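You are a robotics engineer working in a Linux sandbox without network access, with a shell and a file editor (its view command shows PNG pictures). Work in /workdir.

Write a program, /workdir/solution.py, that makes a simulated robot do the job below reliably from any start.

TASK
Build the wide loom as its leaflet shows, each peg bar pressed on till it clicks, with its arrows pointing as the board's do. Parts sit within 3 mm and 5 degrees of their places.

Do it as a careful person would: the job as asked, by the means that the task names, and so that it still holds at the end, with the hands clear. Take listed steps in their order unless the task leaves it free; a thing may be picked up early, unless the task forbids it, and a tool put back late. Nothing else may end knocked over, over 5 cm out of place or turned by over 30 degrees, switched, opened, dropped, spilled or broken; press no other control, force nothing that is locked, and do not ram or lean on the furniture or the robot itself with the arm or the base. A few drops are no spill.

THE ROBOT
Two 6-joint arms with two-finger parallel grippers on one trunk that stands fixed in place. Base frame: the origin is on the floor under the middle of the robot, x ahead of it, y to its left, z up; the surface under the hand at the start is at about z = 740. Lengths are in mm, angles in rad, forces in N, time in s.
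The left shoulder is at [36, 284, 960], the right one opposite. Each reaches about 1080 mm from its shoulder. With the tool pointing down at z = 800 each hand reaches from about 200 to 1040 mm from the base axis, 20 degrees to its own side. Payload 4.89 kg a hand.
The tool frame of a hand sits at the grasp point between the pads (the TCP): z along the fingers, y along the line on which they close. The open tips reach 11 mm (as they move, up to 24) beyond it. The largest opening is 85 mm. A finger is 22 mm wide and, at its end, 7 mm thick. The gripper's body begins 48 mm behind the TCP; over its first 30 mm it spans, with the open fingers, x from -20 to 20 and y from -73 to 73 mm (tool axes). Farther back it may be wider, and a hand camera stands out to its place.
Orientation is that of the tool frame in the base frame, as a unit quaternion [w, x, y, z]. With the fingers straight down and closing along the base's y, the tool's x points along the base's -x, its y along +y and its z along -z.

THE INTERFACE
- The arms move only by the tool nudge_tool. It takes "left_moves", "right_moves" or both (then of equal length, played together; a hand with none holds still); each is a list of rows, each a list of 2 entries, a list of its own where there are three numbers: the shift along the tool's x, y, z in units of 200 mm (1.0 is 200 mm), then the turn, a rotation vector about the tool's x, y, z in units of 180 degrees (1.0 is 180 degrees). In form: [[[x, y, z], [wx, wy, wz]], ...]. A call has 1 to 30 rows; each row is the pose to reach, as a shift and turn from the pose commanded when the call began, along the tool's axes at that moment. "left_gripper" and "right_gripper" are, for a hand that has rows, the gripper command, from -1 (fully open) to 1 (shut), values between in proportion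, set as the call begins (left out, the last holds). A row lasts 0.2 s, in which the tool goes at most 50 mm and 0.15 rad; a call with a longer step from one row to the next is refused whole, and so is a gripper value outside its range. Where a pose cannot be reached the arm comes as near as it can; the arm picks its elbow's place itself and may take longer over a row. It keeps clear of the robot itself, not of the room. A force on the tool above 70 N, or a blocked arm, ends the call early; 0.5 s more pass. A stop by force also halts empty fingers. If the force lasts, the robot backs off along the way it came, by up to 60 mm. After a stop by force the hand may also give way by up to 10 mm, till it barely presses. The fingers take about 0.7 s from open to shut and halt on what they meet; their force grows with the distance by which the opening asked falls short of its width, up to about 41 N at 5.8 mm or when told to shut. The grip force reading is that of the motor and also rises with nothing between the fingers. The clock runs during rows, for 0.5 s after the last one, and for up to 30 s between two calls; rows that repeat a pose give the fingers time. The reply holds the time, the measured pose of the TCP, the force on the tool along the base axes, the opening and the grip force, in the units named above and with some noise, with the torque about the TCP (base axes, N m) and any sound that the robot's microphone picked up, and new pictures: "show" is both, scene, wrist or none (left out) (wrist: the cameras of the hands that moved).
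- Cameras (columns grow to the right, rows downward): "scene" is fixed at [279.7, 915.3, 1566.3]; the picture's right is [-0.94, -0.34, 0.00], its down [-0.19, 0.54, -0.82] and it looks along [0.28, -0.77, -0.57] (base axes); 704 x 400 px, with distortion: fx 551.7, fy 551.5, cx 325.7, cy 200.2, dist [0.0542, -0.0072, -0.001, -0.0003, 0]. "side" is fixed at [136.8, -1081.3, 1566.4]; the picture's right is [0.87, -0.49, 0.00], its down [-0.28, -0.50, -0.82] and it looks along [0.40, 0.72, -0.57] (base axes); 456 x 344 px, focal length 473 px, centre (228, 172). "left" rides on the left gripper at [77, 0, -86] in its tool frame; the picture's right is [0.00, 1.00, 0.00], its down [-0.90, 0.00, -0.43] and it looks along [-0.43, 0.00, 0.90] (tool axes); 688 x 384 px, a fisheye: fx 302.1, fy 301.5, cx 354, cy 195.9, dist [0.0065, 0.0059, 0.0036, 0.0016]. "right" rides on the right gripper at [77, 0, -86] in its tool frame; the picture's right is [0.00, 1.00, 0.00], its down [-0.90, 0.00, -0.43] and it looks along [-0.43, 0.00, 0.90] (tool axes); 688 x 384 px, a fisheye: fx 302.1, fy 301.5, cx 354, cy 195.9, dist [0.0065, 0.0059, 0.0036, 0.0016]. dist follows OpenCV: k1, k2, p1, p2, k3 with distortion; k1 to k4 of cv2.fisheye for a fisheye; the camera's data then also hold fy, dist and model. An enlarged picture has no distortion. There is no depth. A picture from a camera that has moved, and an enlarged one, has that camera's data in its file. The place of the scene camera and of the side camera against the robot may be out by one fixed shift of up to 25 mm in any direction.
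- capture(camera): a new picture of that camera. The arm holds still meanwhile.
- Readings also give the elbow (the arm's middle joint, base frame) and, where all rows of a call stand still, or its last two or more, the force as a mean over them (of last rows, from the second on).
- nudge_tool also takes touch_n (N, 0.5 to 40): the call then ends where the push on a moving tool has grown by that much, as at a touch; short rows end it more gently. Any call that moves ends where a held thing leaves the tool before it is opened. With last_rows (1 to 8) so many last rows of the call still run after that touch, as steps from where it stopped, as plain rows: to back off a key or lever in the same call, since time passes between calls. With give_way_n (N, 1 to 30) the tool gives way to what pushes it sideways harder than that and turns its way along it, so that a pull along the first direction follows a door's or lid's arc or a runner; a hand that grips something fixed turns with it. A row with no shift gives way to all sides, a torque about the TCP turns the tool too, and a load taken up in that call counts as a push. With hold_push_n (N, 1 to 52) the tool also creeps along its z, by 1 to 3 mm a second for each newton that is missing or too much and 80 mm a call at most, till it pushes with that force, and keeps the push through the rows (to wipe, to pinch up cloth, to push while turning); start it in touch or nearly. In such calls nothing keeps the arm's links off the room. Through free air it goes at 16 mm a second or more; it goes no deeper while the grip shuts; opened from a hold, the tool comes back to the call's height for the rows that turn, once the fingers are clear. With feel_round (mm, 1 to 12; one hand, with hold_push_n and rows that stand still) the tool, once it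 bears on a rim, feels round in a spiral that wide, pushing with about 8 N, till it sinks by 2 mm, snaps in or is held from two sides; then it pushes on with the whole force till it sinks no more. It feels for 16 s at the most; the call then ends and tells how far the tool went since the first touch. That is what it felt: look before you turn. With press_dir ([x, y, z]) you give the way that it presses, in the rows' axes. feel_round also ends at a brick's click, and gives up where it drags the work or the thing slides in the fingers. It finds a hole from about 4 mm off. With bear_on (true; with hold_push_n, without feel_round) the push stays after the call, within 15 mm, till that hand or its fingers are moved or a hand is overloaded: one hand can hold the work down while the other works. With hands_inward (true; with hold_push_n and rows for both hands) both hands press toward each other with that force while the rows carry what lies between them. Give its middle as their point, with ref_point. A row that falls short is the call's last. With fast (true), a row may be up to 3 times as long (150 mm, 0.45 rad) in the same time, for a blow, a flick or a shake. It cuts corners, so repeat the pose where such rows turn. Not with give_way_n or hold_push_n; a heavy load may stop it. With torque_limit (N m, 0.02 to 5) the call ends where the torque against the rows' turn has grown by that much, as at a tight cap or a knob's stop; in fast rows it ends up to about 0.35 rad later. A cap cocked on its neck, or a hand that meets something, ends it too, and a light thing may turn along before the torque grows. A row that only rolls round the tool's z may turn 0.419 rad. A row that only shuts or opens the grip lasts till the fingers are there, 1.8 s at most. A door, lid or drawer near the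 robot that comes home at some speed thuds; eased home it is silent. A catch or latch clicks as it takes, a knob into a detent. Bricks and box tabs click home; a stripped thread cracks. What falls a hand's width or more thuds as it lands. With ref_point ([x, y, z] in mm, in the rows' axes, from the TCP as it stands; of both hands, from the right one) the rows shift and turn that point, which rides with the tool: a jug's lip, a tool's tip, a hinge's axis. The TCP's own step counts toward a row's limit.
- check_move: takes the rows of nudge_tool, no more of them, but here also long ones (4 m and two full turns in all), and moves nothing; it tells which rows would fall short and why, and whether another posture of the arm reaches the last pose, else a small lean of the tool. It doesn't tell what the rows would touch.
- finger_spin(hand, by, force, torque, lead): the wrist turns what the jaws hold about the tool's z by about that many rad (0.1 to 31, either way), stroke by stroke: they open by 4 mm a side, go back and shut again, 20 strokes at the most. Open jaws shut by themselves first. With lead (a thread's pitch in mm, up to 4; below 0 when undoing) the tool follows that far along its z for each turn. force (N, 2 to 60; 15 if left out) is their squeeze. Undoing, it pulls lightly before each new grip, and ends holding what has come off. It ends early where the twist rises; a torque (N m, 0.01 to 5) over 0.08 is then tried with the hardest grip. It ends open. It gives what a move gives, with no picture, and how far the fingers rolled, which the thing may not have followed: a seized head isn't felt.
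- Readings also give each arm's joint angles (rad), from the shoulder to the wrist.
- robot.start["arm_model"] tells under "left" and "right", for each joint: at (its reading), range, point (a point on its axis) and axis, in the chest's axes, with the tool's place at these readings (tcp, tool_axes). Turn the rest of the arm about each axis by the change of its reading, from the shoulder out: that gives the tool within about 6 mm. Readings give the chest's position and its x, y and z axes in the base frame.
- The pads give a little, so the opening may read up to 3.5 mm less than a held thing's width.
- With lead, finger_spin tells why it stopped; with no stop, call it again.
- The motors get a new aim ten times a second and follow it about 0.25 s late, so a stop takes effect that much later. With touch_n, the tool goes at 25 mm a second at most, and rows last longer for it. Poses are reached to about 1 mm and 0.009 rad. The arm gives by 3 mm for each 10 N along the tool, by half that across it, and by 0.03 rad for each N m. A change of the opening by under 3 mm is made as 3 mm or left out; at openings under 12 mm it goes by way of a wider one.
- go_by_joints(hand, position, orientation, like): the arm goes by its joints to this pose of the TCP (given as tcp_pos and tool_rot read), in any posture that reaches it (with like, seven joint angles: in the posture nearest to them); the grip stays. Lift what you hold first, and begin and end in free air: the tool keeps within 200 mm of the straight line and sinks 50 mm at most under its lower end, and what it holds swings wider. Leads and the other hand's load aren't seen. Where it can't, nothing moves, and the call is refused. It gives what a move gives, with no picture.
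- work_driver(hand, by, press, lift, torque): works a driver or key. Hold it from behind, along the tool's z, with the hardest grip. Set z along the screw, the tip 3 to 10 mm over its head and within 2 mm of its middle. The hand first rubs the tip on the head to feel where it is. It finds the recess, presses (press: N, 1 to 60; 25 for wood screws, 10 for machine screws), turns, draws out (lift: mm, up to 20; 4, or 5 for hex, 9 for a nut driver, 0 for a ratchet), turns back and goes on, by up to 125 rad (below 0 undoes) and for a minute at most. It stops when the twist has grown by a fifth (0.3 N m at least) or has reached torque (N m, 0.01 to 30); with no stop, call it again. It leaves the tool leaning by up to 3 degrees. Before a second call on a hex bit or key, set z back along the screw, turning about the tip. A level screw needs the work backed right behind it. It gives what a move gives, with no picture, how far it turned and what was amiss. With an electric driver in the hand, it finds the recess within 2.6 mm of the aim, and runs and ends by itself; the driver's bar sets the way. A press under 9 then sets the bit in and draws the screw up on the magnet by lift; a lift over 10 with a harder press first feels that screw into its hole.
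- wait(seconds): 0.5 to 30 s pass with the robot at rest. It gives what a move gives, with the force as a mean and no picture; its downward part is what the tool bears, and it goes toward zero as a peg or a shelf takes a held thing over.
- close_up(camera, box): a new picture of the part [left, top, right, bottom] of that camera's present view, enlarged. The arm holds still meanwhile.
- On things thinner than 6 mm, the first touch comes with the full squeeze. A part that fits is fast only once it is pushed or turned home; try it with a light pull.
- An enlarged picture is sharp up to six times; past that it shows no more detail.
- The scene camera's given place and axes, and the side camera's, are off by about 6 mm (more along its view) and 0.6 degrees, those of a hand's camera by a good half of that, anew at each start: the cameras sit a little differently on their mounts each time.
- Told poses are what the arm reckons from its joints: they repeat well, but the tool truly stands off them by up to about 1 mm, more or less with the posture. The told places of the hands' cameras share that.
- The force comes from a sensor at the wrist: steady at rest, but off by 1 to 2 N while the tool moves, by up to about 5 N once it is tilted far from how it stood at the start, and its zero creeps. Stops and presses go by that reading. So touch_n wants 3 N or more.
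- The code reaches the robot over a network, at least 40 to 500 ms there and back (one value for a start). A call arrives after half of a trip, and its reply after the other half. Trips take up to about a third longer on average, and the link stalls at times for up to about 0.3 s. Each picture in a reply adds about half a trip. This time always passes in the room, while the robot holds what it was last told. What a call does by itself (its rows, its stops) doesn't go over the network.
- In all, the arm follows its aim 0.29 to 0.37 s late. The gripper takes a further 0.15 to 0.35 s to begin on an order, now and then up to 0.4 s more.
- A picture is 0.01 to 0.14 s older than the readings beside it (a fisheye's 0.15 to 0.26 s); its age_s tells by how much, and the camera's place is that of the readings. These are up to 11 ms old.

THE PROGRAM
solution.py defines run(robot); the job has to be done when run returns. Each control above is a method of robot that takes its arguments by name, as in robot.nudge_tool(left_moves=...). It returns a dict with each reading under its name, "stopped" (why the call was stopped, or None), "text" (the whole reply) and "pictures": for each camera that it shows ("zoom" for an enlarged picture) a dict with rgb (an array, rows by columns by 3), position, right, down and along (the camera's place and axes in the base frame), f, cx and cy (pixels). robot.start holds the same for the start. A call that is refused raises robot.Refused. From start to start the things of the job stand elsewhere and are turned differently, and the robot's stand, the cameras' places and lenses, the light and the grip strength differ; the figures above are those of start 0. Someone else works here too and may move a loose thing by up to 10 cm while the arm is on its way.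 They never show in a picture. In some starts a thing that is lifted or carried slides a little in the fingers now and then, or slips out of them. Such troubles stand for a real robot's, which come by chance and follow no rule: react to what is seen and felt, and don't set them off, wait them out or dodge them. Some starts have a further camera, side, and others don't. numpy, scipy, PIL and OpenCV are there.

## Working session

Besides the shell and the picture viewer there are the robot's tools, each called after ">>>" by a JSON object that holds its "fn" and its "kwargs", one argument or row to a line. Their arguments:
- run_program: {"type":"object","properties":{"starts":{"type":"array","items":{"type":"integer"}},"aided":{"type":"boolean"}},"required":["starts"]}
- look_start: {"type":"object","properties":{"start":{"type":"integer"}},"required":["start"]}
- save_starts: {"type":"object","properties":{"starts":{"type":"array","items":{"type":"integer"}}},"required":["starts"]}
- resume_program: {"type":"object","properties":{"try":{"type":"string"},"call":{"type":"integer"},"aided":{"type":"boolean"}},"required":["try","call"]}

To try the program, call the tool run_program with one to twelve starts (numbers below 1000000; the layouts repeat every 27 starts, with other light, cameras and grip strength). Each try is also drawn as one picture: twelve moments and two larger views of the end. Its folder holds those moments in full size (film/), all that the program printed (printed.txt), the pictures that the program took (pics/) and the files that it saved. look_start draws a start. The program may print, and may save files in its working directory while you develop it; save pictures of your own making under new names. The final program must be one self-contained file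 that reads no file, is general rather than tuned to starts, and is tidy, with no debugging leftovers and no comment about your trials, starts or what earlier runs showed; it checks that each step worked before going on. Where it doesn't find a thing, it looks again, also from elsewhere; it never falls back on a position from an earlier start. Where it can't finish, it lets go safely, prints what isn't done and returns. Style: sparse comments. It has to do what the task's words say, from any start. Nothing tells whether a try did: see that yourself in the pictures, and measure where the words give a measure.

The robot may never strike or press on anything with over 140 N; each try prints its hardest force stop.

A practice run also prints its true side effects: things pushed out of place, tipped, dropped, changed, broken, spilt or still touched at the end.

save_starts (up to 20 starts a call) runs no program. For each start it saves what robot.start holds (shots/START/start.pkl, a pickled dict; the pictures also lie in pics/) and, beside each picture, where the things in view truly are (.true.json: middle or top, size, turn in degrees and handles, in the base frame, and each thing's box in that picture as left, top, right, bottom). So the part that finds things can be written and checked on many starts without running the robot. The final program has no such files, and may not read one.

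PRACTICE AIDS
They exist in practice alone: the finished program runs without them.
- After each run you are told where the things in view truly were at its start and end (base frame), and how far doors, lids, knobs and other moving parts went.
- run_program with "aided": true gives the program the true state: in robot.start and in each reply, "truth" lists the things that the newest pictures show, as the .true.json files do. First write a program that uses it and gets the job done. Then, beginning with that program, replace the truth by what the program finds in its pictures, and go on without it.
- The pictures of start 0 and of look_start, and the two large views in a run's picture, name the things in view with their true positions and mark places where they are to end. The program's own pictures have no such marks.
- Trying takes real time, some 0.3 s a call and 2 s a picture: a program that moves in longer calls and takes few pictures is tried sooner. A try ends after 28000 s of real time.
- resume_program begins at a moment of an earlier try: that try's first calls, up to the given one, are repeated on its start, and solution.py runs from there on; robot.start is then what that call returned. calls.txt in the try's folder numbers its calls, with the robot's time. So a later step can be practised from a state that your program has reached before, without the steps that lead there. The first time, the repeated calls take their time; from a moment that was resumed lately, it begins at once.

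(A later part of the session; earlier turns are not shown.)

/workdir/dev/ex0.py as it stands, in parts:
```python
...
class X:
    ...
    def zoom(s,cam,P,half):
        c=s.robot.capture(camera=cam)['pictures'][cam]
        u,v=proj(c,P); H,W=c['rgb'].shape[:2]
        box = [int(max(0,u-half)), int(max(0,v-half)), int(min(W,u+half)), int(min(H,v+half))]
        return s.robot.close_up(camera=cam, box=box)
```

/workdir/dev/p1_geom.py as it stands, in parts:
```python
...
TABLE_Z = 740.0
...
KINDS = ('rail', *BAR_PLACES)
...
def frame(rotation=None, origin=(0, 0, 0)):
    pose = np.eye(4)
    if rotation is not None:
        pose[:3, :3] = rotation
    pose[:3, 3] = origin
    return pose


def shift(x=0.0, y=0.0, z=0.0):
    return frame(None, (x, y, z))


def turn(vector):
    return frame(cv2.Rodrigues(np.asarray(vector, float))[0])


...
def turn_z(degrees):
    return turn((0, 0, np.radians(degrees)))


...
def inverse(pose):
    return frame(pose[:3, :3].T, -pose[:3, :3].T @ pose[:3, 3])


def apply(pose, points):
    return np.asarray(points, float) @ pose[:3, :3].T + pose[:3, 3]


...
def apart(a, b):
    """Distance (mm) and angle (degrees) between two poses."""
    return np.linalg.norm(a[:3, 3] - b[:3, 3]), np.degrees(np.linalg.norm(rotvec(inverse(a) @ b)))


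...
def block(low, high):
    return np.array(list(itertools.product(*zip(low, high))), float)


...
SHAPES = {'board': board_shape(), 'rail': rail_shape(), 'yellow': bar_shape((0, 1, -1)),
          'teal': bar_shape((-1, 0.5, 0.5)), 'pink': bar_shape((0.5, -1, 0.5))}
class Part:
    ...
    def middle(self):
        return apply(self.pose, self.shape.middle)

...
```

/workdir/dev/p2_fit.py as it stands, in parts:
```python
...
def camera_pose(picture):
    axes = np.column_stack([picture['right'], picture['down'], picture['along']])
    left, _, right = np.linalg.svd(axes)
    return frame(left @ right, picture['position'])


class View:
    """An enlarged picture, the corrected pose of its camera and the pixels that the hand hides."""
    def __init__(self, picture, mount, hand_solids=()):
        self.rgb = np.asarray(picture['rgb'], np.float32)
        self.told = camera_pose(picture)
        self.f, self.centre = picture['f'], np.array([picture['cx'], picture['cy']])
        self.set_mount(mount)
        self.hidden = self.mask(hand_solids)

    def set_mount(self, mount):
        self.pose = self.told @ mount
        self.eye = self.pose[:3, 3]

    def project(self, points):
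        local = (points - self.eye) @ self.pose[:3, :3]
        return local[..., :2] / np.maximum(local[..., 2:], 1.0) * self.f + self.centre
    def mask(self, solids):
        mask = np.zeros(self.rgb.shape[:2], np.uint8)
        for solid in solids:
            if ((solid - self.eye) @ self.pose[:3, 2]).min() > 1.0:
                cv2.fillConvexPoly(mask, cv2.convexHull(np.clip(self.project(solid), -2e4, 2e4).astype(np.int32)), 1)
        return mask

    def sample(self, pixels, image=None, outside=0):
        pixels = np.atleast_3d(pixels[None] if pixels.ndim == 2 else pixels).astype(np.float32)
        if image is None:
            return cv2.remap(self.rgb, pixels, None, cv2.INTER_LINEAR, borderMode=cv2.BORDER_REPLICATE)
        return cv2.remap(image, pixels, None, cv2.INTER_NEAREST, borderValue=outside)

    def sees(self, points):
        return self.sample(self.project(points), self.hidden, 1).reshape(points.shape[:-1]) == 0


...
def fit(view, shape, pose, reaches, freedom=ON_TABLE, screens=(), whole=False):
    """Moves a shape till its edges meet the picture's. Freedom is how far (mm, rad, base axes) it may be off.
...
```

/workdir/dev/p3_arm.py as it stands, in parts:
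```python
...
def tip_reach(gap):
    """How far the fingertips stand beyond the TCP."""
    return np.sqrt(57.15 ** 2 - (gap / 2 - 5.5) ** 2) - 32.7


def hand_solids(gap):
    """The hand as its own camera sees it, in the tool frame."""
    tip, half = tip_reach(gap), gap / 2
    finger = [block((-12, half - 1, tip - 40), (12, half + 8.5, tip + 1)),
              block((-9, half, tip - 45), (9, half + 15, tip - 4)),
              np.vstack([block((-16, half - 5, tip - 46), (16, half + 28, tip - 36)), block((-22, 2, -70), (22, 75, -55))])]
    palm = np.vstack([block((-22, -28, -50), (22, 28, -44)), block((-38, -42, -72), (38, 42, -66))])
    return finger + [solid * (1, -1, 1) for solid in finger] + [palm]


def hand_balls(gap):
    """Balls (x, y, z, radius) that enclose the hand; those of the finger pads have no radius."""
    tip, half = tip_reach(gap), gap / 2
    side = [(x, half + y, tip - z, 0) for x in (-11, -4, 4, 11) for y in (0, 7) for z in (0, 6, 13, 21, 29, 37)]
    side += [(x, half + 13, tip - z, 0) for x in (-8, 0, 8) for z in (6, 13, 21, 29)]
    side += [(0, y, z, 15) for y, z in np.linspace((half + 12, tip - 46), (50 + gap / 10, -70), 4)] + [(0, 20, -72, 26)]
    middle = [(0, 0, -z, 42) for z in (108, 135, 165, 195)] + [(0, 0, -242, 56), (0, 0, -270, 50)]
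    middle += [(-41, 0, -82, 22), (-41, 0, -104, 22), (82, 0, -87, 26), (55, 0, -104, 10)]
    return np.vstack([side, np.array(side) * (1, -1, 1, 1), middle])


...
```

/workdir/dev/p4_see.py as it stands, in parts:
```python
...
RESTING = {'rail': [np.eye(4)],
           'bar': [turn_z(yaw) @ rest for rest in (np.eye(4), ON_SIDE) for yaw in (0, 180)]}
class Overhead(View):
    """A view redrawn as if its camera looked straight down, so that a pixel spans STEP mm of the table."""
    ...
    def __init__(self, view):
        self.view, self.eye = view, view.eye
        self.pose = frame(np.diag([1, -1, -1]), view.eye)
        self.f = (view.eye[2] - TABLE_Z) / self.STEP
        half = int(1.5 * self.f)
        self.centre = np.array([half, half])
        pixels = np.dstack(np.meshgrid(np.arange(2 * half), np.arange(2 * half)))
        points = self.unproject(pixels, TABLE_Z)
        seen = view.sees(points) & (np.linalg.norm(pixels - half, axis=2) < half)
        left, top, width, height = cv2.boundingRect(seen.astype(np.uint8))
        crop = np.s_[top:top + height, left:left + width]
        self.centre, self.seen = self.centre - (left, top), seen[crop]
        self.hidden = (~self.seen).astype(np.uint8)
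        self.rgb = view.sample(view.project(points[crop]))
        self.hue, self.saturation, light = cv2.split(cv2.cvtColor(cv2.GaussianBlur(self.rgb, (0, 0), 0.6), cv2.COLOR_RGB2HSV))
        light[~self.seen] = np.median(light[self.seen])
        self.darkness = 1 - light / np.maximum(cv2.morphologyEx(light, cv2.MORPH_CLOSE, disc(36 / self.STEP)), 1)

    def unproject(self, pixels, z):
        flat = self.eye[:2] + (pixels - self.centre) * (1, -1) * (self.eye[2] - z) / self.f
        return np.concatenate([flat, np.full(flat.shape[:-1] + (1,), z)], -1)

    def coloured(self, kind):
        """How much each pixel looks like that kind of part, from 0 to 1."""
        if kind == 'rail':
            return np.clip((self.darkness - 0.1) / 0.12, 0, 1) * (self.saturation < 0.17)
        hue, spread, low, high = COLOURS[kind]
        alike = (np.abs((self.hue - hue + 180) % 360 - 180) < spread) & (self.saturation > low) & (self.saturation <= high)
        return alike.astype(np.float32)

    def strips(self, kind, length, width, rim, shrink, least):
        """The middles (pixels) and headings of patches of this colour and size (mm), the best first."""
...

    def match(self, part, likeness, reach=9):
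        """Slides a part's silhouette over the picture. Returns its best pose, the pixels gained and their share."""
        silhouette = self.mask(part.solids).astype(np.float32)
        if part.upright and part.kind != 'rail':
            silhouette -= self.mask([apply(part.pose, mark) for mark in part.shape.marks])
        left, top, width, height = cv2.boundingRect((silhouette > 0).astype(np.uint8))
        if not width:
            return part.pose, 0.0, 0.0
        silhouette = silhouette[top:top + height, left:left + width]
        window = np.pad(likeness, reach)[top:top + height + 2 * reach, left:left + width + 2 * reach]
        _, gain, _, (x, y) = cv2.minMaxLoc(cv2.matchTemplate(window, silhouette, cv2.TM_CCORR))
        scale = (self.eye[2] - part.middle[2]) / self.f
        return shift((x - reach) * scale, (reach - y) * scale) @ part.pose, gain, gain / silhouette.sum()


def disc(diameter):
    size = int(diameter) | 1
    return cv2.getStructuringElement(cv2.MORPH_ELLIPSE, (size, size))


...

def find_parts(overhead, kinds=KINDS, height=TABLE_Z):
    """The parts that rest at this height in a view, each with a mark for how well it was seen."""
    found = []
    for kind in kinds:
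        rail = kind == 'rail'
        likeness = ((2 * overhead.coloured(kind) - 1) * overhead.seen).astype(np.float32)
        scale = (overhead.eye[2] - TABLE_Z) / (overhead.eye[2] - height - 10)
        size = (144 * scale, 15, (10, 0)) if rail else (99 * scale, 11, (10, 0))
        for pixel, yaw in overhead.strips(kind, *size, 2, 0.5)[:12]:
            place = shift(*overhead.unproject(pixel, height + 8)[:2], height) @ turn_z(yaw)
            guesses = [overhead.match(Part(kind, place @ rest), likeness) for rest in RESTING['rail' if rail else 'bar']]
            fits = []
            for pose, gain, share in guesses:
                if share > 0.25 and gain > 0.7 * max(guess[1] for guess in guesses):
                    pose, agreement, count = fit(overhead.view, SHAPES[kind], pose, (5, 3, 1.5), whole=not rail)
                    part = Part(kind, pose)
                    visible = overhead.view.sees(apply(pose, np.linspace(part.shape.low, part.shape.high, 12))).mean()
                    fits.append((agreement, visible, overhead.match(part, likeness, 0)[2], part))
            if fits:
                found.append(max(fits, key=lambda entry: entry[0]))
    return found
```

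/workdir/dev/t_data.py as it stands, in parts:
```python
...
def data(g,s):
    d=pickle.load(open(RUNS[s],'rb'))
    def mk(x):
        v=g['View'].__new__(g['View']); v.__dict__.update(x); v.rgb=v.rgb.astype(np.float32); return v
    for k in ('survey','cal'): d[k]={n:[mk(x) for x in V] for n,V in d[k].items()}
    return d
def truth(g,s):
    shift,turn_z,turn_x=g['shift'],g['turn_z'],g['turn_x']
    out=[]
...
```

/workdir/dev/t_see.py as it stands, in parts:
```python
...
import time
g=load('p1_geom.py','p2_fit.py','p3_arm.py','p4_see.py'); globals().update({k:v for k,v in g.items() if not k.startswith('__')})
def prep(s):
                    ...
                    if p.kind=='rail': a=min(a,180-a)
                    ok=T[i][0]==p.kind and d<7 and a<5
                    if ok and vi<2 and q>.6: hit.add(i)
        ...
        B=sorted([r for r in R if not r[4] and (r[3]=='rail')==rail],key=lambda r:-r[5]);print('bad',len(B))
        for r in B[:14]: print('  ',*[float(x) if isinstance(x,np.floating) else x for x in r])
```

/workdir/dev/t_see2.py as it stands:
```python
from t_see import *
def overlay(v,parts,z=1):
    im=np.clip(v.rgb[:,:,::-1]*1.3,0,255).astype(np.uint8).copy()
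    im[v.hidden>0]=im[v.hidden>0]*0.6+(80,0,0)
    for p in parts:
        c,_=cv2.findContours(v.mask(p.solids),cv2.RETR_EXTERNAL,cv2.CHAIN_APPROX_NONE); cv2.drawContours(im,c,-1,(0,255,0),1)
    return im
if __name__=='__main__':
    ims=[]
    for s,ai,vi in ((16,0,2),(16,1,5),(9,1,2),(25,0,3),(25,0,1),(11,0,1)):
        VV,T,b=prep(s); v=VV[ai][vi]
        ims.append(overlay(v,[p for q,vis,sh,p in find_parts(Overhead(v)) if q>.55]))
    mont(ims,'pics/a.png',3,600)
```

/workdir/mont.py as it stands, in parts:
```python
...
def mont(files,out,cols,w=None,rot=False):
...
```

View /workdir/pics/a.png

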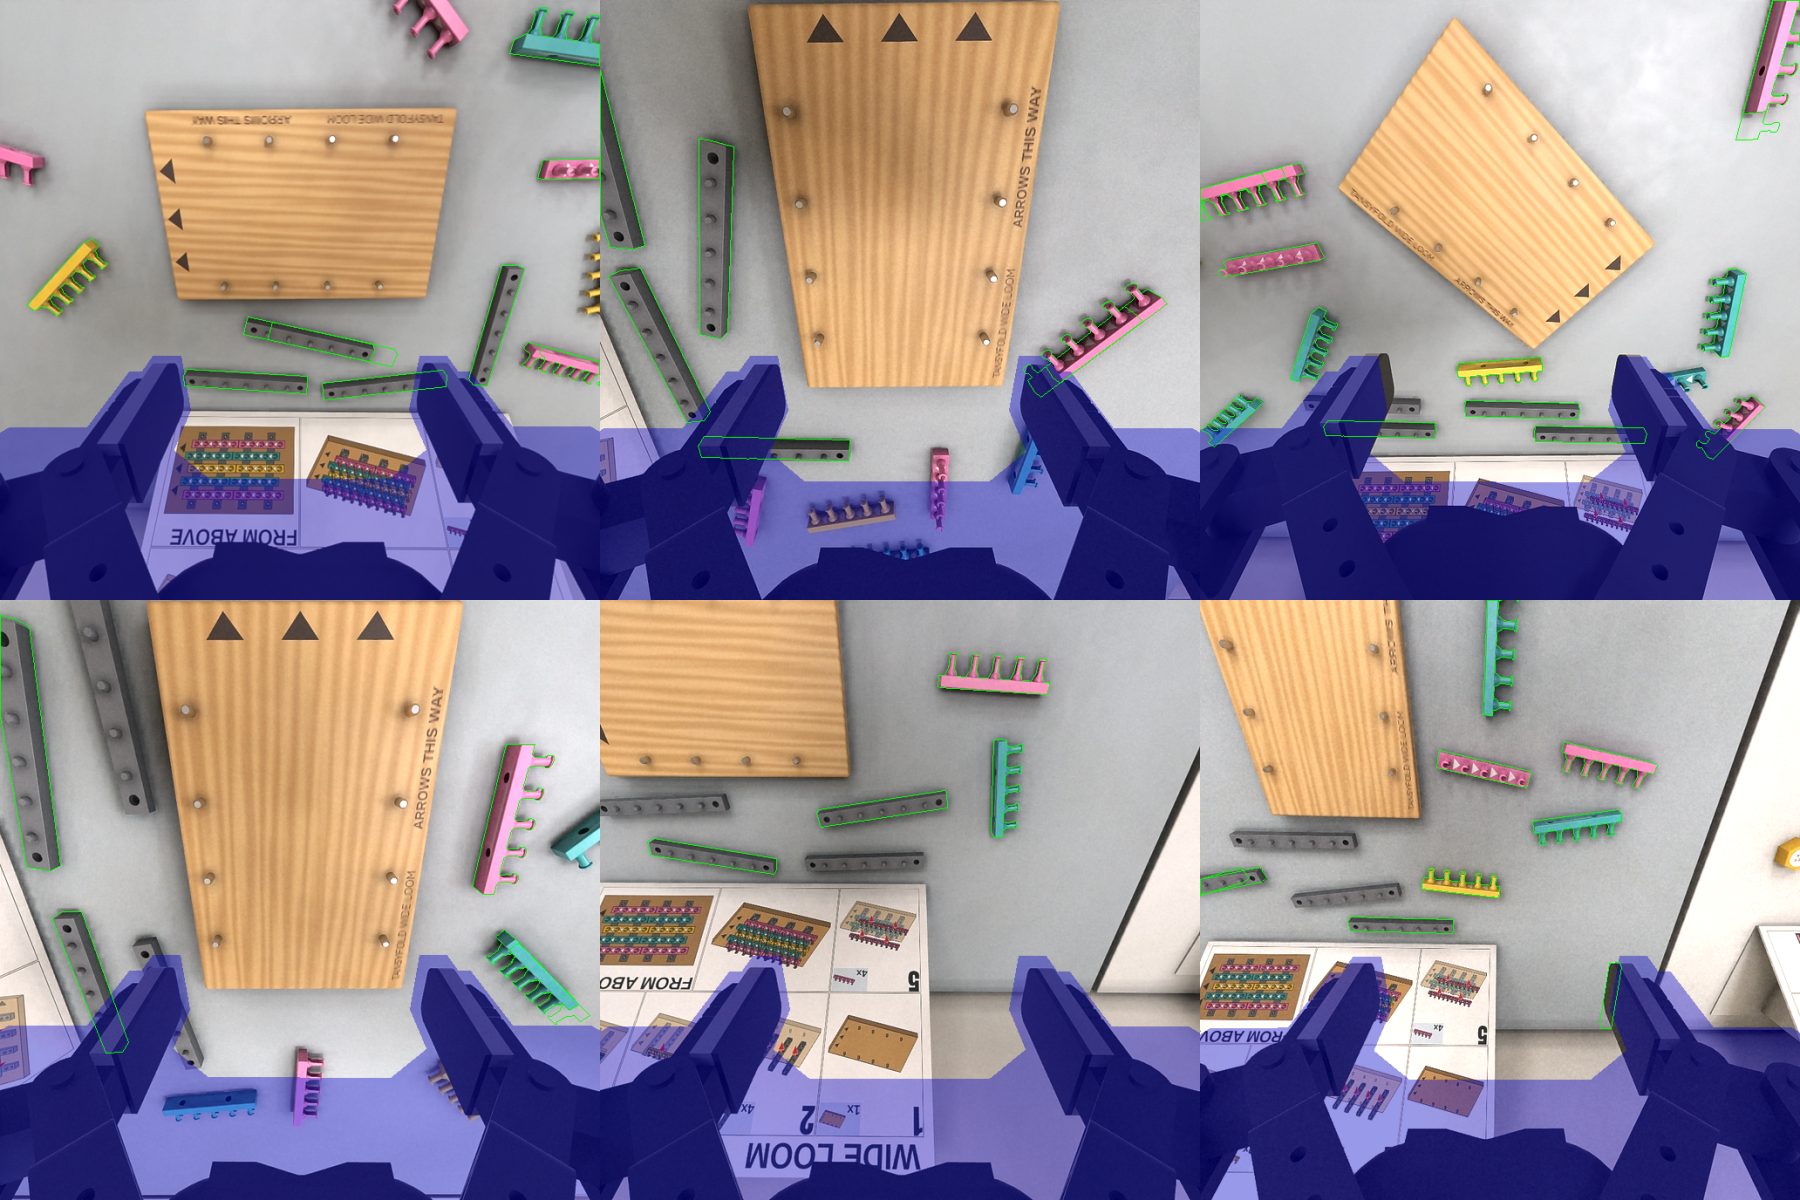

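```bash
cd /workdir/dev; python - <<'EOF'
s=open('p3_arm.py').read()
a=s.index("def hand_solids"); b=s.index("def hand_balls")
s=s[:a]+'''def hand_solids(gap):
    """The hand as its own camera sees it, in the tool frame."""
    tip, half = tip_reach(gap), gap / 2
    knuckle = block((-19, half + 2, tip - 50), (19, half + 16, tip - 38))
    finger = [block((-12, half - 1, tip - 40), (12, half + 8.5, tip + 1)),
              block((-9, half, tip - 45), (9, half + 15, tip - 4)),
              np.vstack([knuckle, block((-20, 7, -78), (20, 22, -74))]),
              np.vstack([block((-15, half + 6, tip - 62), (15, half + 24, tip - 42)), block((-15, 35 + gap / 5, -92), (15, 58 + gap / 5, -76))])]
    palm = np.vstack([block((-14, -22, -60), (14, 22, -55)), block((-34, -34, -90), (34, 34, -80))])
    return finger + [solid * (1, -1, 1) for solid in finger] + [palm]


'''+s[b:]
open('p3_arm.py','w').write(s)
EOF
cat > t_mask.py <<'EOF'
from t_see2 import *
fs=sorted(glob.glob('runs/012_start0/pics/*zoom.png'))
m=frame(None,(0.7,-1.9,6.4))@turn(np.radians([-0.24,0.17,0]))
d=data(g,0); st=d['start']
def tool(st,n):
    w,x,y,z=st[n+'_tool_rot']; return frame(Rotation.from_quat([x,y,z,w]).as_matrix(),st[n+'_tcp_pos'])
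told=inverse(tool(st,'right'))@camera_pose(st['pictures']['right'])
ims=[]
for i,gap in ((0,85),(8,28),(6,16),(14,47.4)):
    p=pic(fs[i]); T=camera_pose(p)@inverse(told)
    v=View(p,m,[apply(T,s) for s in hand_solids(gap)]); v.rgb=v.rgb*1.7; ims.append(overlay(v,[])[230:])
VV,T,b=prep(11); o=Overhead(VV[0][1])
ims.append(cv2.cvtColor((np.clip(o.darkness*2,0,1)*255).astype(np.uint8),8)[:458,:688]);ims.append(cv2.cvtColor((o.coloured('rail')*255).astype(np.uint8),8)[:458,:688])
mont(ims,'pics/a.png',3)
EOF
python t_mask.py
```

```text
(no output)
```

View /workdir/pics/a.png

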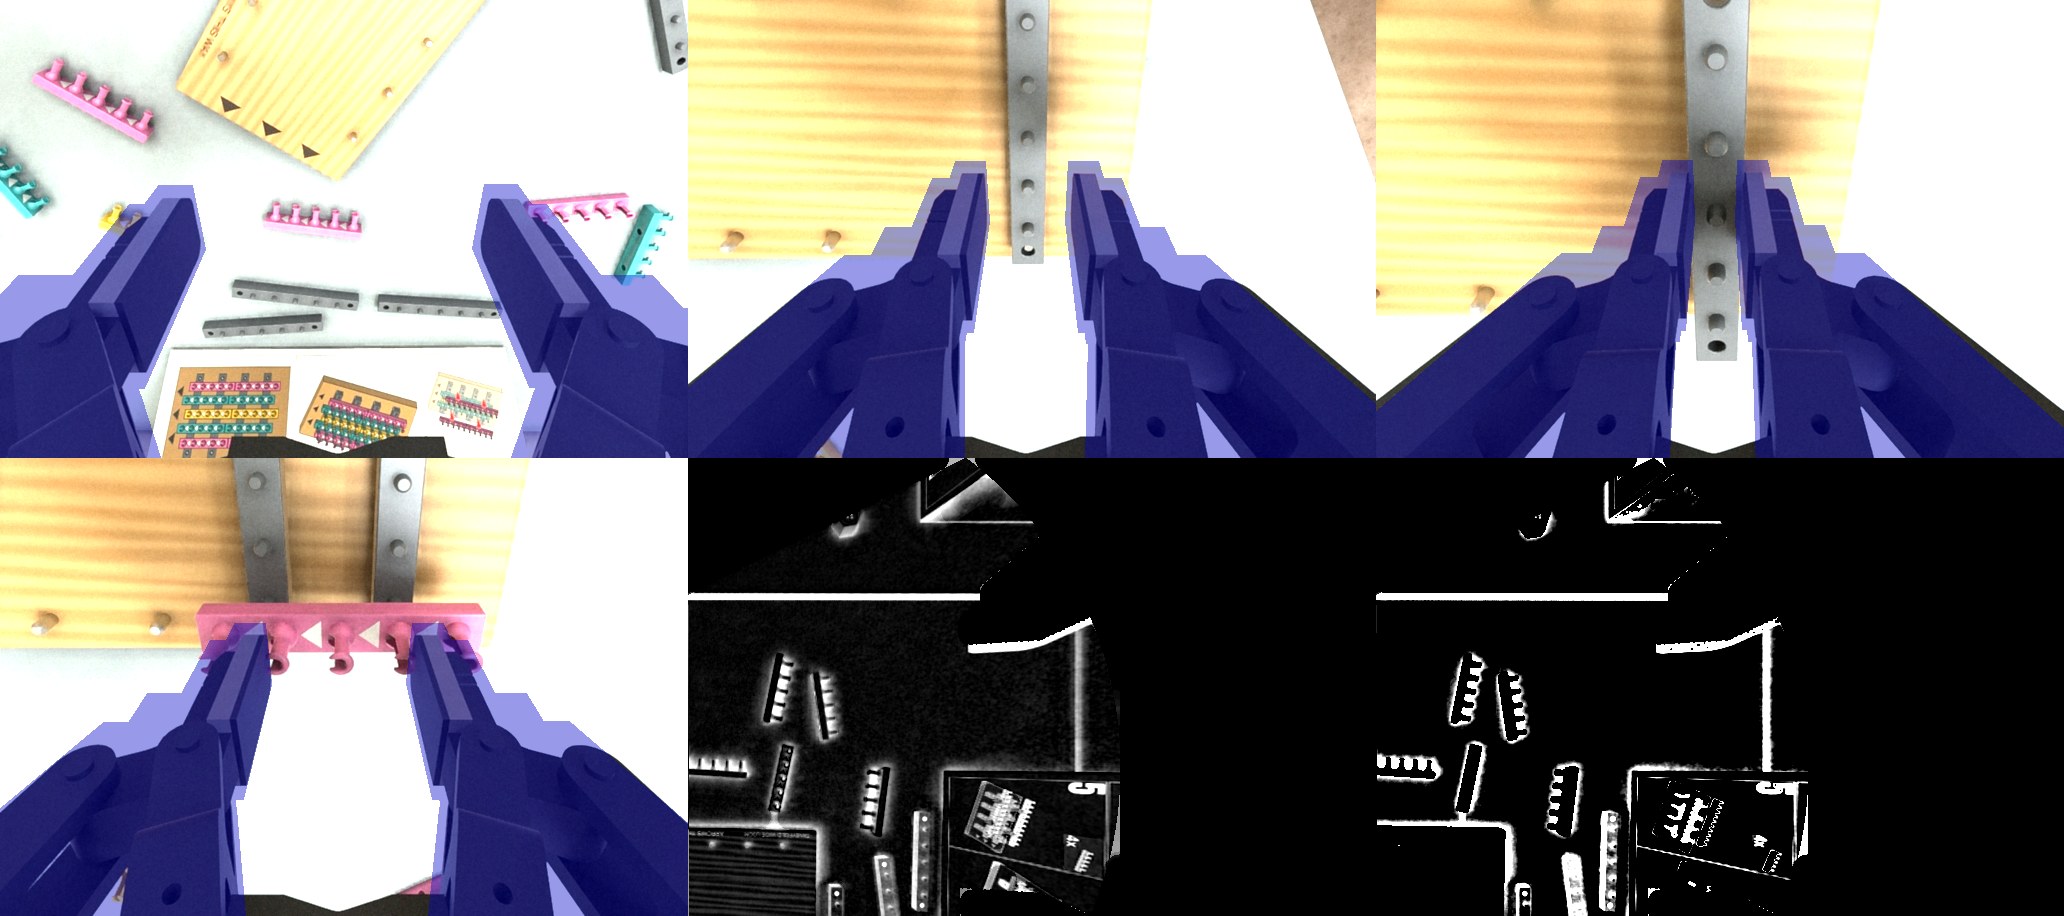

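```bash
cd /workdir/dev; cat > t_dbg.py <<'EOF'
from t_see2 import *
for s,ai,vi in ((11,0,1),(25,0,1)):
    VV,T,b=prep(s); o=Overhead(VV[ai][vi]); print([p[:2,3].round().tolist() for k,p in T if k=='rail'])
    like=((2*o.coloured('rail')-1)*o.seen).astype(np.float32)
    for px,yaw in o.strips('rail',148,15,(10,0),2,0.5):
        place=shift(*o.unproject(px,748)[:2],740)@turn_z(yaw)
        p,gain,share=o.match(Part('rail',place),like)
        f,q,n=fit(o.view,SHAPES['rail'],p,(5,3,1.5))
        print(place[:2,3].round(),round(yaw),p[:2,3].round(),round(share,2),f[:2,3].round(),round(q,2),n)
EOF
python t_dbg.py
```

```text
[[831.0, -13.0], [909.0, 30.0], [889.0, -143.0], [958.0, 95.0]]
[910.  31.] 88 [912.  29.] 0.57 [912.  30.] 0.55 107
[951.  96.] 88 [959.  96.] 0.4 [958.  95.] 0.91 107
[1098.  413.] 5 [1111.  417.] 0.34 [1106.  417.] 0.57 54
[ 893. -131.] 107 [ 895. -141.] 0.56 [ 893. -143.] 0.75 52
[1189.  298.] 88 [1188.  298.] -0.2 [1177.  298.] 0.52 75
[898. -48.] 65 [901. -51.] 0.18 [898. -50.] 0.39 100
[825. -16.] 98 [825. -13.] 0.22 [823. -14.] 0.53 110
[860. -78.] 130 [865. -91.] 0.2 [858. -86.] 0.55 99
[1133.  419.] 19 [1145.  426.] 0.4 [1152.  429.] 0.55 53
[1189.  266.] 88 [1197.  266.] -0.17 [1202.  267.] 0.53 75
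[ 898. -154.] 116 [ 904. -159.] 0.37 [ 897. -156.] 0.41 46
[1189.  375.] 93 [1188.  388.] -0.07 [1178.  386.] 0.45 55
[937.  25.] 60 [934.  34.] 0.11 [933.  34.] 0.4 104
[687. 483.] 177 [674. 489.] -0.06 [675. 492.] 0.53 79
[810.  84.] 88 [816.  74.] -0.01 [813.  71.] 0.59 120
[972. 483.] 0 [985. 478.] -0.03 [984. 479.] 0.54 72
[[794.0, -38.0], [798.0, 207.0], [857.0, 1.0], [862.0, 184.0]]
[805. 211.] 102 [802. 208.] 0.8 [799. 208.] 0.95 133
[854.   5.] 79 [859.   4.] 0.69 [858.   3.] 0.87 111
[1095.  349.] 88 [1098.  351.] -0.15 [1101.  349.] 0.3 67
[852. -39.] 79 [854. -25.] 0.41 [853. -24.] 0.53 109
[857. 188.] 93 [865. 186.] 0.13 [863. 185.] 0.91 125
[772. 114.] 93 [774. 101.] 0.05 [774.  99.] 0.53 129
[1031.  537.] 5 [1028.  541.] -0.1 [1028.  541.] 0.27 88
[793. 261.] 84 [799. 260.] 0.09 [798. 262.] 0.37 133
[831. -53.] 51 [827. -58.] 0.16 [828. -56.] 0.32 84
```

```bash
cd /workdir/dev; python - <<'EOF'
s=open('p3_arm.py').read()
s=s.replace("block((-15, 35 + gap / 5, -92), (15, 58 + gap / 5, -76))","block((-15, 35 + gap / 5, -88), (15, 72, -70))")
s=s.replace("palm = np.vstack([block((-14, -22, -60), (14, 22, -55)), block((-34, -34, -90), (34, 34, -80))])","palm = np.vstack([block((-14, -24, -60), (17, 24, -50)), block((-30, -40, -80), (30, 40, -70))])")
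open('p3_arm.py','w').write(s)
s=open('p2_fit.py').read()
s=s.replace("""        self.set_mount(mount)
        self.hidden = self.mask(hand_solids)
""","""        self.hand_solids = hand_solids
        self.set_mount(mount)
""").replace("""        self.eye = self.pose[:3, 3]

""","""        self.eye = self.pose[:3, 3]
        self.hidden = self.mask(self.hand_solids)

""",1)
open('p2_fit.py','w').write(s)
s=open('t_data.py').read()
s=s.replace("v.rgb=v.rgb.astype(np.float32); return v","""v.rgb=v.rgb.astype(np.float32)
        T=v.told@told[cur[0]]; v.hand_solids=[g['apply'](T,s) for s in g['hand_solids'](85)]; v.set_mount(np.eye(4)); return v
    st=d['start']; told={}; cur=[None]
    for n in ('left','right'):
        w,x,y,z=st[n+'_tool_rot']; told[n]=g['inverse'](g['camera_pose'](st['pictures'][n]))@g['frame'](g['Rotation'].from_quat([x,y,z,w]).as_matrix(),st[n+'_tcp_pos'])""")
s=s.replace("for k in ('survey','cal'): d[k]={n:[mk(x) for x in V] for n,V in d[k].items()}","""for k in ('survey','cal'):
        for n in ('left','right'): cur[0]=n; d[k][n]=[mk(x) for x in d[k][n]]""")
open('t_data.py','w').write(s)
s=open('p4_see.py').read()
a=s.index("        self.hue, self.sat"); b=s.index("    def unproject")
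s=s[:a]+'''        self.hue, self.saturation, self.light = cv2.split(cv2.cvtColor(cv2.GaussianBlur(self.rgb, (0, 0), 0.6), cv2.COLOR_RGB2HSV))
        grey = cv2.resize(self.light * (self.seen & (self.saturation < 0.08)), None, fx=0.25, fy=0.25, interpolation=cv2.INTER_AREA)
        table = cv2.blur(cv2.morphologyEx(grey, cv2.MORPH_CLOSE, disc(21)), (5, 5))
        self.darkness = 1 - self.light / np.maximum(cv2.resize(table, (width, height)), 1)

'''+s[b:]
s=s.replace("np.clip((self.darkness - 0.1) / 0.12, 0, 1) * (self.saturation < 0.17)","np.clip((self.darkness - 0.08) / 0.12, 0, 1) * (self.saturation < 0.2)")
a=s.index("    def match(")
s=s[:a]+'''    def hole_pairs(self, span):
        """The middles (pixels) and headings of grey strips between two dark dots that lie this far apart."""
        rim = disc(9) - np.pad(disc(7), 1) * disc(9)
        depth = (1 - self.light / np.maximum(cv2.erode(self.light, rim), 1)) * self.seen
        dots = np.argwhere((depth > 0.15) & (depth == cv2.dilate(depth, disc(7))))[:, ::-1]
        lengths = np.linalg.norm(dots[:, None] - dots, axis=2) * self.STEP
        grey = self.coloured('rail')
        pairs = [(dots[i], dots[j]) for i, j in np.argwhere(np.triu(np.abs(lengths - span) < 4.5))]
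        return [((a + b) / 2, np.degrees(np.arctan2(a[1] - b[1], b[0] - a[0]))) for a, b in pairs
                if self.sample(np.linspace(a, b, 16), np.where(self.seen, grey, np.float32(0.6))).mean() > 0.55]

'''+s[a:]
a=s.index("def find_parts")
s=s[:a]+'''def find_parts(overhead, kinds=KINDS, height=TABLE_Z):
    """The parts that rest at this height in a view, each with a mark for how well it was seen."""
    view, found = overhead.view, []
    scale = (view.eye[2] - TABLE_Z) / (view.eye[2] - height - 11)
    for kind in kinds:
        likeness = ((2 * overhead.coloured(kind) - 1) * overhead.seen).astype(np.float32)
        if kind == 'rail':
            places, rests = overhead.hole_pairs(126 * scale), RESTING['rail']
        else:
            places, rests = overhead.strips(kind, 99 * scale, 11, (10, 0), 2, 0.5)[:8], RESTING['bar']
        for pixel, yaw in places:
            place = shift(*overhead.unproject(pixel, height + 11)[:2], height) @ turn_z(yaw)
            guesses = [overhead.match(Part(kind, place @ rest), likeness, 0 if kind == 'rail' else 9) for rest in rests]
            for pose, gain, share in guesses:
                if kind == 'rail' or share > 0.25 and gain > 0.7 * max(guess[1] for guess in guesses):
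                    pose, agreement, count = fit(view, SHAPES[kind], pose, (4, 2.5, 1.5), whole=kind != 'rail')
                    part = Part(kind, pose)
                    visible = view.sees(apply(pose, np.linspace(part.shape.low, part.shape.high, 12))).mean()
                    found.append((agreement, visible, overhead.match(part, likeness, 0)[2], part))
    kept = []
    for entry in sorted(found, key=lambda entry: -(entry[0] + 0.5 * entry[2])):
        if not any(overlap(entry[3], other[3]) for other in kept):
            kept.append(entry)
    return kept


def overlap(a, b):
    """Whether two parts take up the same room, so that they are one and the same."""
    spines = [apply(part.pose, [(x, 0, part.shape.middle[2]) for x in np.linspace(-0.9, 0.9, 13) * part.shape.high[0]]) for part in (a, b)]
    return (np.linalg.norm(spines[0][:, None, :2] - spines[1][:, :2], axis=2).min(1) < 12).mean() > 0.3
'''
open('p4_see.py','w').write(s)
s=open('t_see.py').read()
s=s.replace("d<7 and a<5","d<12 and a<5").replace("print('  ',*[float(x) if isinstance(x,np.floating) else x for x in r])","print('  ',*[round(float(x),2) if isinstance(x,np.floating) else x for x in r])")
open('t_see.py','w').write(s)
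EOF
python t_see.py
```

```text
16 board [0.4 0. ] 1.1 missed [] 0.54
0 board [1.5 0. ] 0.9 missed [] 0.52
11 board [1.5 0.7] 1.1 missed [] 0.65
13 board [6.  2.8] 1.0 missed [] 0.45
19 board [3.3 0. ] 1.0 missed [] 0.56
22 board [0.8 0. ] 0.9 missed [] 0.57
25 board [4.  0.6] 0.9 missed [] 0.51
3 board [1.  0.1] 1.1 missed [] 0.57
5 board [0.6 0.1] 0.8 missed [] 0.47
7 board [1.8 0.1] 1.0 missed [] 0.61
9 board [1.6 0.1] 0.8 missed [] 0.56
good 186 [[0.71, 0.8, 0.9, 0.94], [0.33, 0.58, 1.0, 1.0], [0.2, 0.45, 0.89, 0.99]]
bad 106
   0 1 1 rail False 0.72 1.0 -0.09 258 4 [1163.0, -238.0]
   13 1 2 rail False 0.7 0.5 0.53 36 0 [857.0, -85.0]
   25 1 5 rail False 0.7 0.92 0.65 58 1 [866.0, 126.0]
   16 1 4 rail False 0.66 1.0 0.78 40 1 [959.0, -99.0]
   16 0 1 rail False 0.65 1.0 0.91 38 1 [962.0, -101.0]
   16 0 4 rail False 0.65 1.0 0.79 39 1 [961.0, -100.0]
   13 0 2 rail False 0.6 0.83 0.47 45 2 [849.0, -94.0]
   11 0 0 rail False 0.58 1.0 0.24 18 76 [895.0, 41.0]
   25 1 1 rail False 0.58 0.33 0.04 217 11 [1073.0, -18.0]
   9 1 1 rail False 0.58 1.0 -0.28 240 5 [1076.0, -140.0]
   13 0 4 rail False 0.56 0.58 0.35 36 9 [825.0, 160.0]
   3 0 1 rail False 0.56 0.67 -0.37 182 36 [1021.0, 24.0]
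   11 0 1 rail False 0.53 1.0 0.26 18 75 [894.0, 41.0]
   3 0 4 rail False 0.53 0.42 0.12 37 31 [821.0, 98.0]
good 528 [[0.66, 0.75, 0.83, 0.91], [0.27, 0.45, 0.75, 1.0], [0.3, 0.37, 0.56, 0.72]]
bad 163
   11 1 2 yellow False 0.87 0.58 0.42 21 0 [923.0, -279.0]
   16 0 3 pink False 0.86 1.0 0.86 1 180 [722.0, 191.0]
   0 1 0 pink False 0.85 1.0 0.79 4 180 [730.0, 124.0]
   0 1 0 yellow False 0.82 0.58 0.34 8 180 [803.0, 104.0]
   0 1 0 yellow False 0.72 0.5 0.29 123 140 [781.0, -548.0]
   19 0 2 teal False 0.72 0.58 0.59 9 180 [763.0, 275.0]
   19 1 2 pink False 0.71 0.83 0.45 18 0 [555.0, 120.0]
   0 0 6 pink False 0.7 0.67 0.62 9 180 [623.0, -337.0]
   7 1 2 yellow False 0.69 0.92 0.27 21 1 [643.0, 91.0]
   11 0 0 yellow False 0.66 1.0 0.43 10 179 [904.0, 182.0]
   19 0 5 pink False 0.66 1.0 0.43 20 0 [539.0, -287.0]
   19 1 3 teal False 0.66 0.83 0.29 20 0 [620.0, -328.0]
   7 1 6 teal False 0.66 1.0 0.35 18 0 [788.0, 147.0]
   7 0 6 pink False 0.65 0.25 0.4 9 180 [760.0, 93.0]
```

```bash
cd /workdir/dev; cat e3.py e4.py | cut -c1-190; cat ../runs/00[678]_start2/printed.txt | cut -c1-160 | head -60
```

```text
def run(robot):
    x=X(robot)
    T={}
    for t in robot.start['truth']: T.setdefault(t['name'],[]).append(t)
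    b=np.array(T['loom board'][0]['centre']); b[2]=760
    for h in ('right','left'):
        if h=='right': x.go('left',[500,450,1050],DOWN)
        else: x.go('right',[500,-450,1050],DOWN)
        for yaw,z,back in ((0,960,0),(80,940,0),(160,900,0),(80,860,-40),(0,860,0),(-80,900,0),(-150,940,0),(0,1000,0)):
            if h=='left': yaw=-yaw
            R=rz(yaw)@DOWN
            if abs(yaw)==150: x.go(h,[b[0],b[1],z],R)
            x.go(h,np.array([b[0],b[1],z])-R[:,0]*20,R,hold=1)
            robot.close_up(camera=h,box=[162,0,546,384]); x.log(h)
    h='left'
    # close views of pin, stud, peg
    x.go(h,[640,0,850],rz(0)@DOWN)
    x.go(h,[640,0,815],ry(-40)@rz(0)@DOWN,hold=1)
    x.zoom(h,[742,0,765],40)
    x.go(h,[700,80,850],ry(-40)@rz(0)@DOWN,hold=1)
    x.go(h,[770,100,820],ry(-40)@rz(0)@DOWN,hold=1)
    x.zoom(h,[830,80,753],60)
    x.go(h,[700,100,900],DOWN)
    x.go(h,[699,183,820],DOWN,hold=1)
    x.zoom(h,[622,183,748],130)
    x.zoom(h,[622,183,748],60)
    x.go(h,[788,177,800],DOWN,hold=1)
    x.zoom(h,[711,177,760],60)
    x.go(h,[700,177,1000],DOWN,hold=1)
def run(robot):
    x=X(robot); h='right'
    np.set_printoptions(suppress=True,precision=2,linewidth=200)
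    x.go('left',[500,450,1050],DOWN)
    x.go(h,[700,-50,900],DOWN)
    x.go(h,[700,-50,850],DOWN)
    p0,R=x.pose(h); cmd=p0.copy()
    def mv(d,n=1,hold=0,**kw):
        nonlocal cmd
        d=np.array(d,float)
        rows=[[list(DOWN.T@d*(i+1)/n/200),[0,0,0]] for i in range(n)]
        x.r=robot.nudge_tool(right_moves=rows+[rows[-1]]*hold,**kw); cmd=cmd+d
        p,R2=x.pose(h)
        print(d,n,hold,'err',p-cmd,np.degrees(Rot.from_matrix(R2@DOWN.T).as_rotvec()))
    mv([0,0,0]);mv([0,0,0],1,5)
    for d in ([0.3,0,0],[0.3,0,0],[-0.3,0,0],[-0.3,0,0],[0,.3,0],[0,.3,0],[0,-.3,0],[0,-.3,0],[1,0,0],[-1,0,0],[0,1,0],[0,-1,0],[5,0,0],[-5,0,0],[0,5,0],[0,-5,0]): mv(d)
    for k in range(2):
        mv([0,0,-7],3);mv([0,0,-2],2);mv([0,0,-3],3,touch_n=8);mv([0,0,12],2)
    mv([0,0,-7],3,4);mv([0,0,0],1,5)
    x.go(h,[850,-300,900],DOWN)
    for xx in (940,960,970,975,980):
        x.go(h,[xx,-330,840],DOWN,tag='reach%d'%xx)
        print(x.r['right_joint angles'])
    x.go(h,[800,-300,900],DOWN)
    print(robot.check_move(right_moves=[[[-1.2,0,0],[0,0,0]]]))
a 1.7 [599.2, -99.7, 899.8] [-0.001, 0.0, 1.0, -0.001] F [-0.2, -0.1, 0.4] T [0.01, -0.04, 0.01] gap 85.2 0.0 None []
a2 2.6 [600.4, -100.4, 900.1] [0.0, 0.0, 1.0, 0.0] F [-0.3, 0.1, 0.3] T [-0.02, -0.06, 0.0] gap 85.2 0.0 None []
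a3 3.6 [600.4, -100.4, 900.1] [0.0, 0.0, 1.0, 0.0] F [-0.5, -0.2, 0.2] T [0.02, -0.08, 0.0] gap 85.2 0.1 None []
a4 4.5 [600.6, -99.3, 900.0] [0.0, 0.0, 1.0, 0.0] F [-0.5, 0.4, 0.1] T [-0.07, -0.08, 0.01] gap 85.2 0.2 None []
a5 5.5 [600.3, -100.4, 900.3] [0.0, 0.0, 1.0, 0.0] F [-0.5, 0.0, 0.4] T [-0.01, -0.07, 0.0] gap 85.2 0.0 None []
b 8.8 [599.9, 199.8, 900.2] [0.329, 0.625, 0.627, -0.328] F [0.7, -0.9, 1.9] T [0.33, 0.06, -0.08] gap 85.2 0.1 None []
grip 11.0 [600.3, -100.2, 900.2] [0.0, 0.0, 1.0, 0.0] F [-0.2, 0.3, 0.3] T [-0.06, -0.03, 0.0] gap 12.4 0.0 None []
c 14.1 [600.1, -100.0, 899.5] [0.001, 0.708, -0.706, -0.001] F [-0.5, -0.3, 0.1] T [0.03, -0.06, -0.01] gap 12.4 0.1 None []
grip 16.1 [600.2, -100.0, 899.5] [0.001, 0.707, -0.707, -0.001] F [-0.6, -0.3, 0.6] T [0.04, -0.07, 0.0] gap 52.4 0.0 None []
b 20.0 [550.2, 299.8, 1001.2] [0.0, 0.003, 1.0, 0.001] F [-0.3, 0.0, -0.1] T [0.01, -0.03, -0.01] gap 85.2 0.1 None []
R [[ 0.15  0.98 -0.09]
 [ 0.85 -0.17 -0.49]
 [-0.5   0.   -0.87]] [0.17364818 0.98480775 0.        ]
pre 26.4 [683.5, -196.4, 826.1] [0.169, 0.74, 0.62, -0.197] F [-1.3, -1.0, 2.3] T [0.26, -0.23, 0.07] gap 52.4 0.1 None []
pre2 27.4 [680.5, -215.2, 791.5] [0.166, 0.74, 0.621, -0.199] F [-0.9, -1.3, 2.5] T [0.33, -0.18, 0.05] gap 52.4 0.0 None []
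in 29.9 [677.3, -231.2, 764.3] [0.166, 0.74, 0.621, -0.199] F [-0.9, -0.8, 2.8] T [0.28, -0.16, 0.06] gap 52.4 0.1 None []
grip 32.3 [677.6, -231.1, 764.5] [0.166, 0.739, 0.621, -0.199] F [-0.9, -0.8, 2.4] T [0.23, -0.17, 0.06] gap 47.3 40.8 None []
up 34.5 [678.1, -231.5, 824.8] [0.165, 0.74, 0.621, -0.199] F [-1.0, -1.2, 1.6] T [0.25, -0.17, 0.04] gap 47.3 40.7 None []
turn 37.9 [677.8, -230.7, 825.9] [-0.295, 0.679, 0.57, 0.357] F [2.0, 1.2, -1.6] T [0.1, 0.24, 0.27] gap 47.3 40.3 None []
Traceback (most recent call last):
  File "solution.py", line 79, in run
    x.zoom('side',x.pose(h)[0],50)
    ~~~~~~^^^^^^^^^^^^^^^^^^^^^^^^
  File "solution.py", line 41, in zoom
    u,v=proj(c,P); H,W=c['rgb'].shape[:2]
        ~~~~^^^^^
  File "solution.py", line 11, in proj
    rr = np.hypot(x, y); t = np.arctan2(rr, z); k = c['dist']
                                                    ~^^^^^^^^
KeyError: 'dist'
[]
down 41.5 [677.5, -230.4, 774.7] [-0.294, 0.679, 0.57, 0.356] F [2.1, 1.2, -1.3] T [0.06, 0.25, 0.28] gap 47.3 40.4 stopped in row 13 (right hand): the force on
grip 43.7 [677.5, -230.4, 774.9] [-0.294, 0.679, 0.571, 0.356] F [2.0, 1.1, -1.3] T [0.08, 0.23, 0.27] gap 52.9 0.1 None []
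off 45.8 [677.6, -230.7, 824.9] [-0.294, 0.68, 0.57, 0.356] F [1.8, 0.7, -2.0] T [0.19, 0.19, 0.25] gap 52.9 0.0 None []
[{'name': 'yellow peg bar', 'centre': [679.0, -216.0, 753.0], 'size': [99.0, 16.0, 26.0], 'yaw': 170.0, 'tilt': 0, 'foot_top_z': [740.0, 766.0]}, {'name': 'yell
grip 51.7 [600.6, -200.2, 899.9] [-0.002, -0.001, 1.0, 0.002] F [0.0, -0.1, 0.0] T [0.04, -0.01, 0.02] gap 0.0 32.8 None []
table 0 56.5 [569.8, -200.0, 764.2] [0.001, -0.001, 1.0, 0.001] F [-0.3, 0.0, 0.8] T [0.0, -0.05, 0.02] gap 0.0 33.2 stopped in row 14 (right hand): the force o
grip 58.9 [569.9, -200.1, 790.1] [0.0, 0.002, 1.0, -0.003] F [-0.5, 0.0, 0.0] T [0.01, -0.09, -0.01] gap 26.0 0.1 None []
table 26 63.2 [570.9, -200.0, 764.0] [0.0, -0.001, 1.0, 0.0] F [-0.3, -0.2, 0.8] T [-0.01, -0.08, 0.02] gap 26.0 0.0 stopped in row 13 (right hand): the force o
grip 65.6 [569.5, -200.3, 790.2] [0.0, -0.001, 1.0, 0.0] F [-0.5, -0.1, -0.3] T [0.01, -0.08, 0.01] gap 52.9 0.1 None []
table 53 70.5 [570.4, -200.3, 760.4] [0.0, 0.004, 1.0, 0.0] F [-0.3, 0.3, 0.9] T [-0.02, -0.03, 0.02] gap 52.9 0.0 stopped in row 17 (right hand): the force on 
grip 73.0 [570.6, -199.1, 790.2] [0.0, -0.001, 1.0, 0.0] F [-0.3, -0.2, -0.1] T [0.03, -0.05, -0.01] gap 0.0 31.6 None []
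board 78.9 [679.2, -28.2, 784.0] [0.0, -0.001, 1.0, 0.0] F [-0.1, 0.2, 0.5] T [-0.03, -0.02, 0.01] gap 0.0 31.4 stopped in row 13 (right hand): the force on the
[{'name': 'loom leaflet', 'centre': [977.0, -34.0, 873.0], 'size': [420.0, 193.0, 265.0], 'yaw': -90.0, 'tilt': 0, 'foot_top_z': [740.0, 1005.0]}]
pegs 53 92.2 [711.3, 177.5, 780.3] [0.002, -0.084, 0.996, -0.004] F [-0.2, -0.1, 0.7] T [0.01, -0.04, 0.01] gap 53.2 0.0 stopped in row 18 (left hand): the forc
pegs 50 101.3 [711.1, 176.4, 780.4] [-0.001, -0.088, 0.996, -0.001] F [-0.5, 0.3, 0.2] T [-0.03, -0.08, 0.02] gap 50.3 0.1 stopped in row 18 (left hand): the fo
x 104.8 [710.5, 177.1, 780.9] [0.0, -0.088, 0.996, -0.002] F [-0.4, 0.1, 0.5] T [-0.03, -0.04, 0.01] gap 53.2 0.0 None []
grip 106.3 [710.6, 177.0, 780.9] [0.0, -0.088, 0.996, -0.002] F [-0.3, 0.0, 0.3] T [0.0, -0.03, 0.01] gap 50.3 0.1 None []
grip 107.8 [710.6, 177.0, 780.9] [0.0, -0.088, 0.996, -0.002] F [-0.3, 0.3, 0.3] T [-0.04, -0.03, 0.0] gap 47.3 0.2 None []
grip 109.2 [710.7, 177.0, 781.1] [0.001, -0.088, 0.996, -0.002] F [0.0, -0.2, 2.3] T [0.05, -0.05, -0.01] gap 47.3 19.9 None []
grip 110.5 [710.6, 177.0, 781.1] [0.001, -0.088, 0.996, -0.002] F [-0.9, 0.3, 3.5] T [-0.08, -0.06, 0.01] gap 47.3 39.6 None []
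grip 111.8 [710.6, 176.9, 780.3] [0.001, -0.088, 0.996, -0.002] F [-0.3, 0.1, 1.0] T [-0.01, -0.02, 0.0] gap 52.9 0.2 None []
 4.0 [698.7, -27.9, 960.1] [0.0, 0.0, 1.0, 0.0] F [0.1, -0.1, 0.4] T [0.0, 0.0, 0.01] gap 85.2 0.1 None []
 7.1 [682.8, -8.7, 939.1] [-0.001, -0.644, 0.765, -0.001] F [-0.2, -0.2, 0.2] T [0.04, -0.03, 0.02] gap 85.2 0.2 None []
 10.3 [660.1, -20.3, 900.8] [-0.001, 0.985, -0.175, -0.001] F [-0.2, 0.1, 0.3] T [-0.01, -0.04, 0.0] gap 85.2 0.0 None []
 13.4 [682.4, -8.6, 859.7] [0.0, -0.641, 0.767, 0.0] F [-0.4, 0.0, 0.2] T [0.0, -0.07, 0.03] gap 85.2 0.1 None []
```

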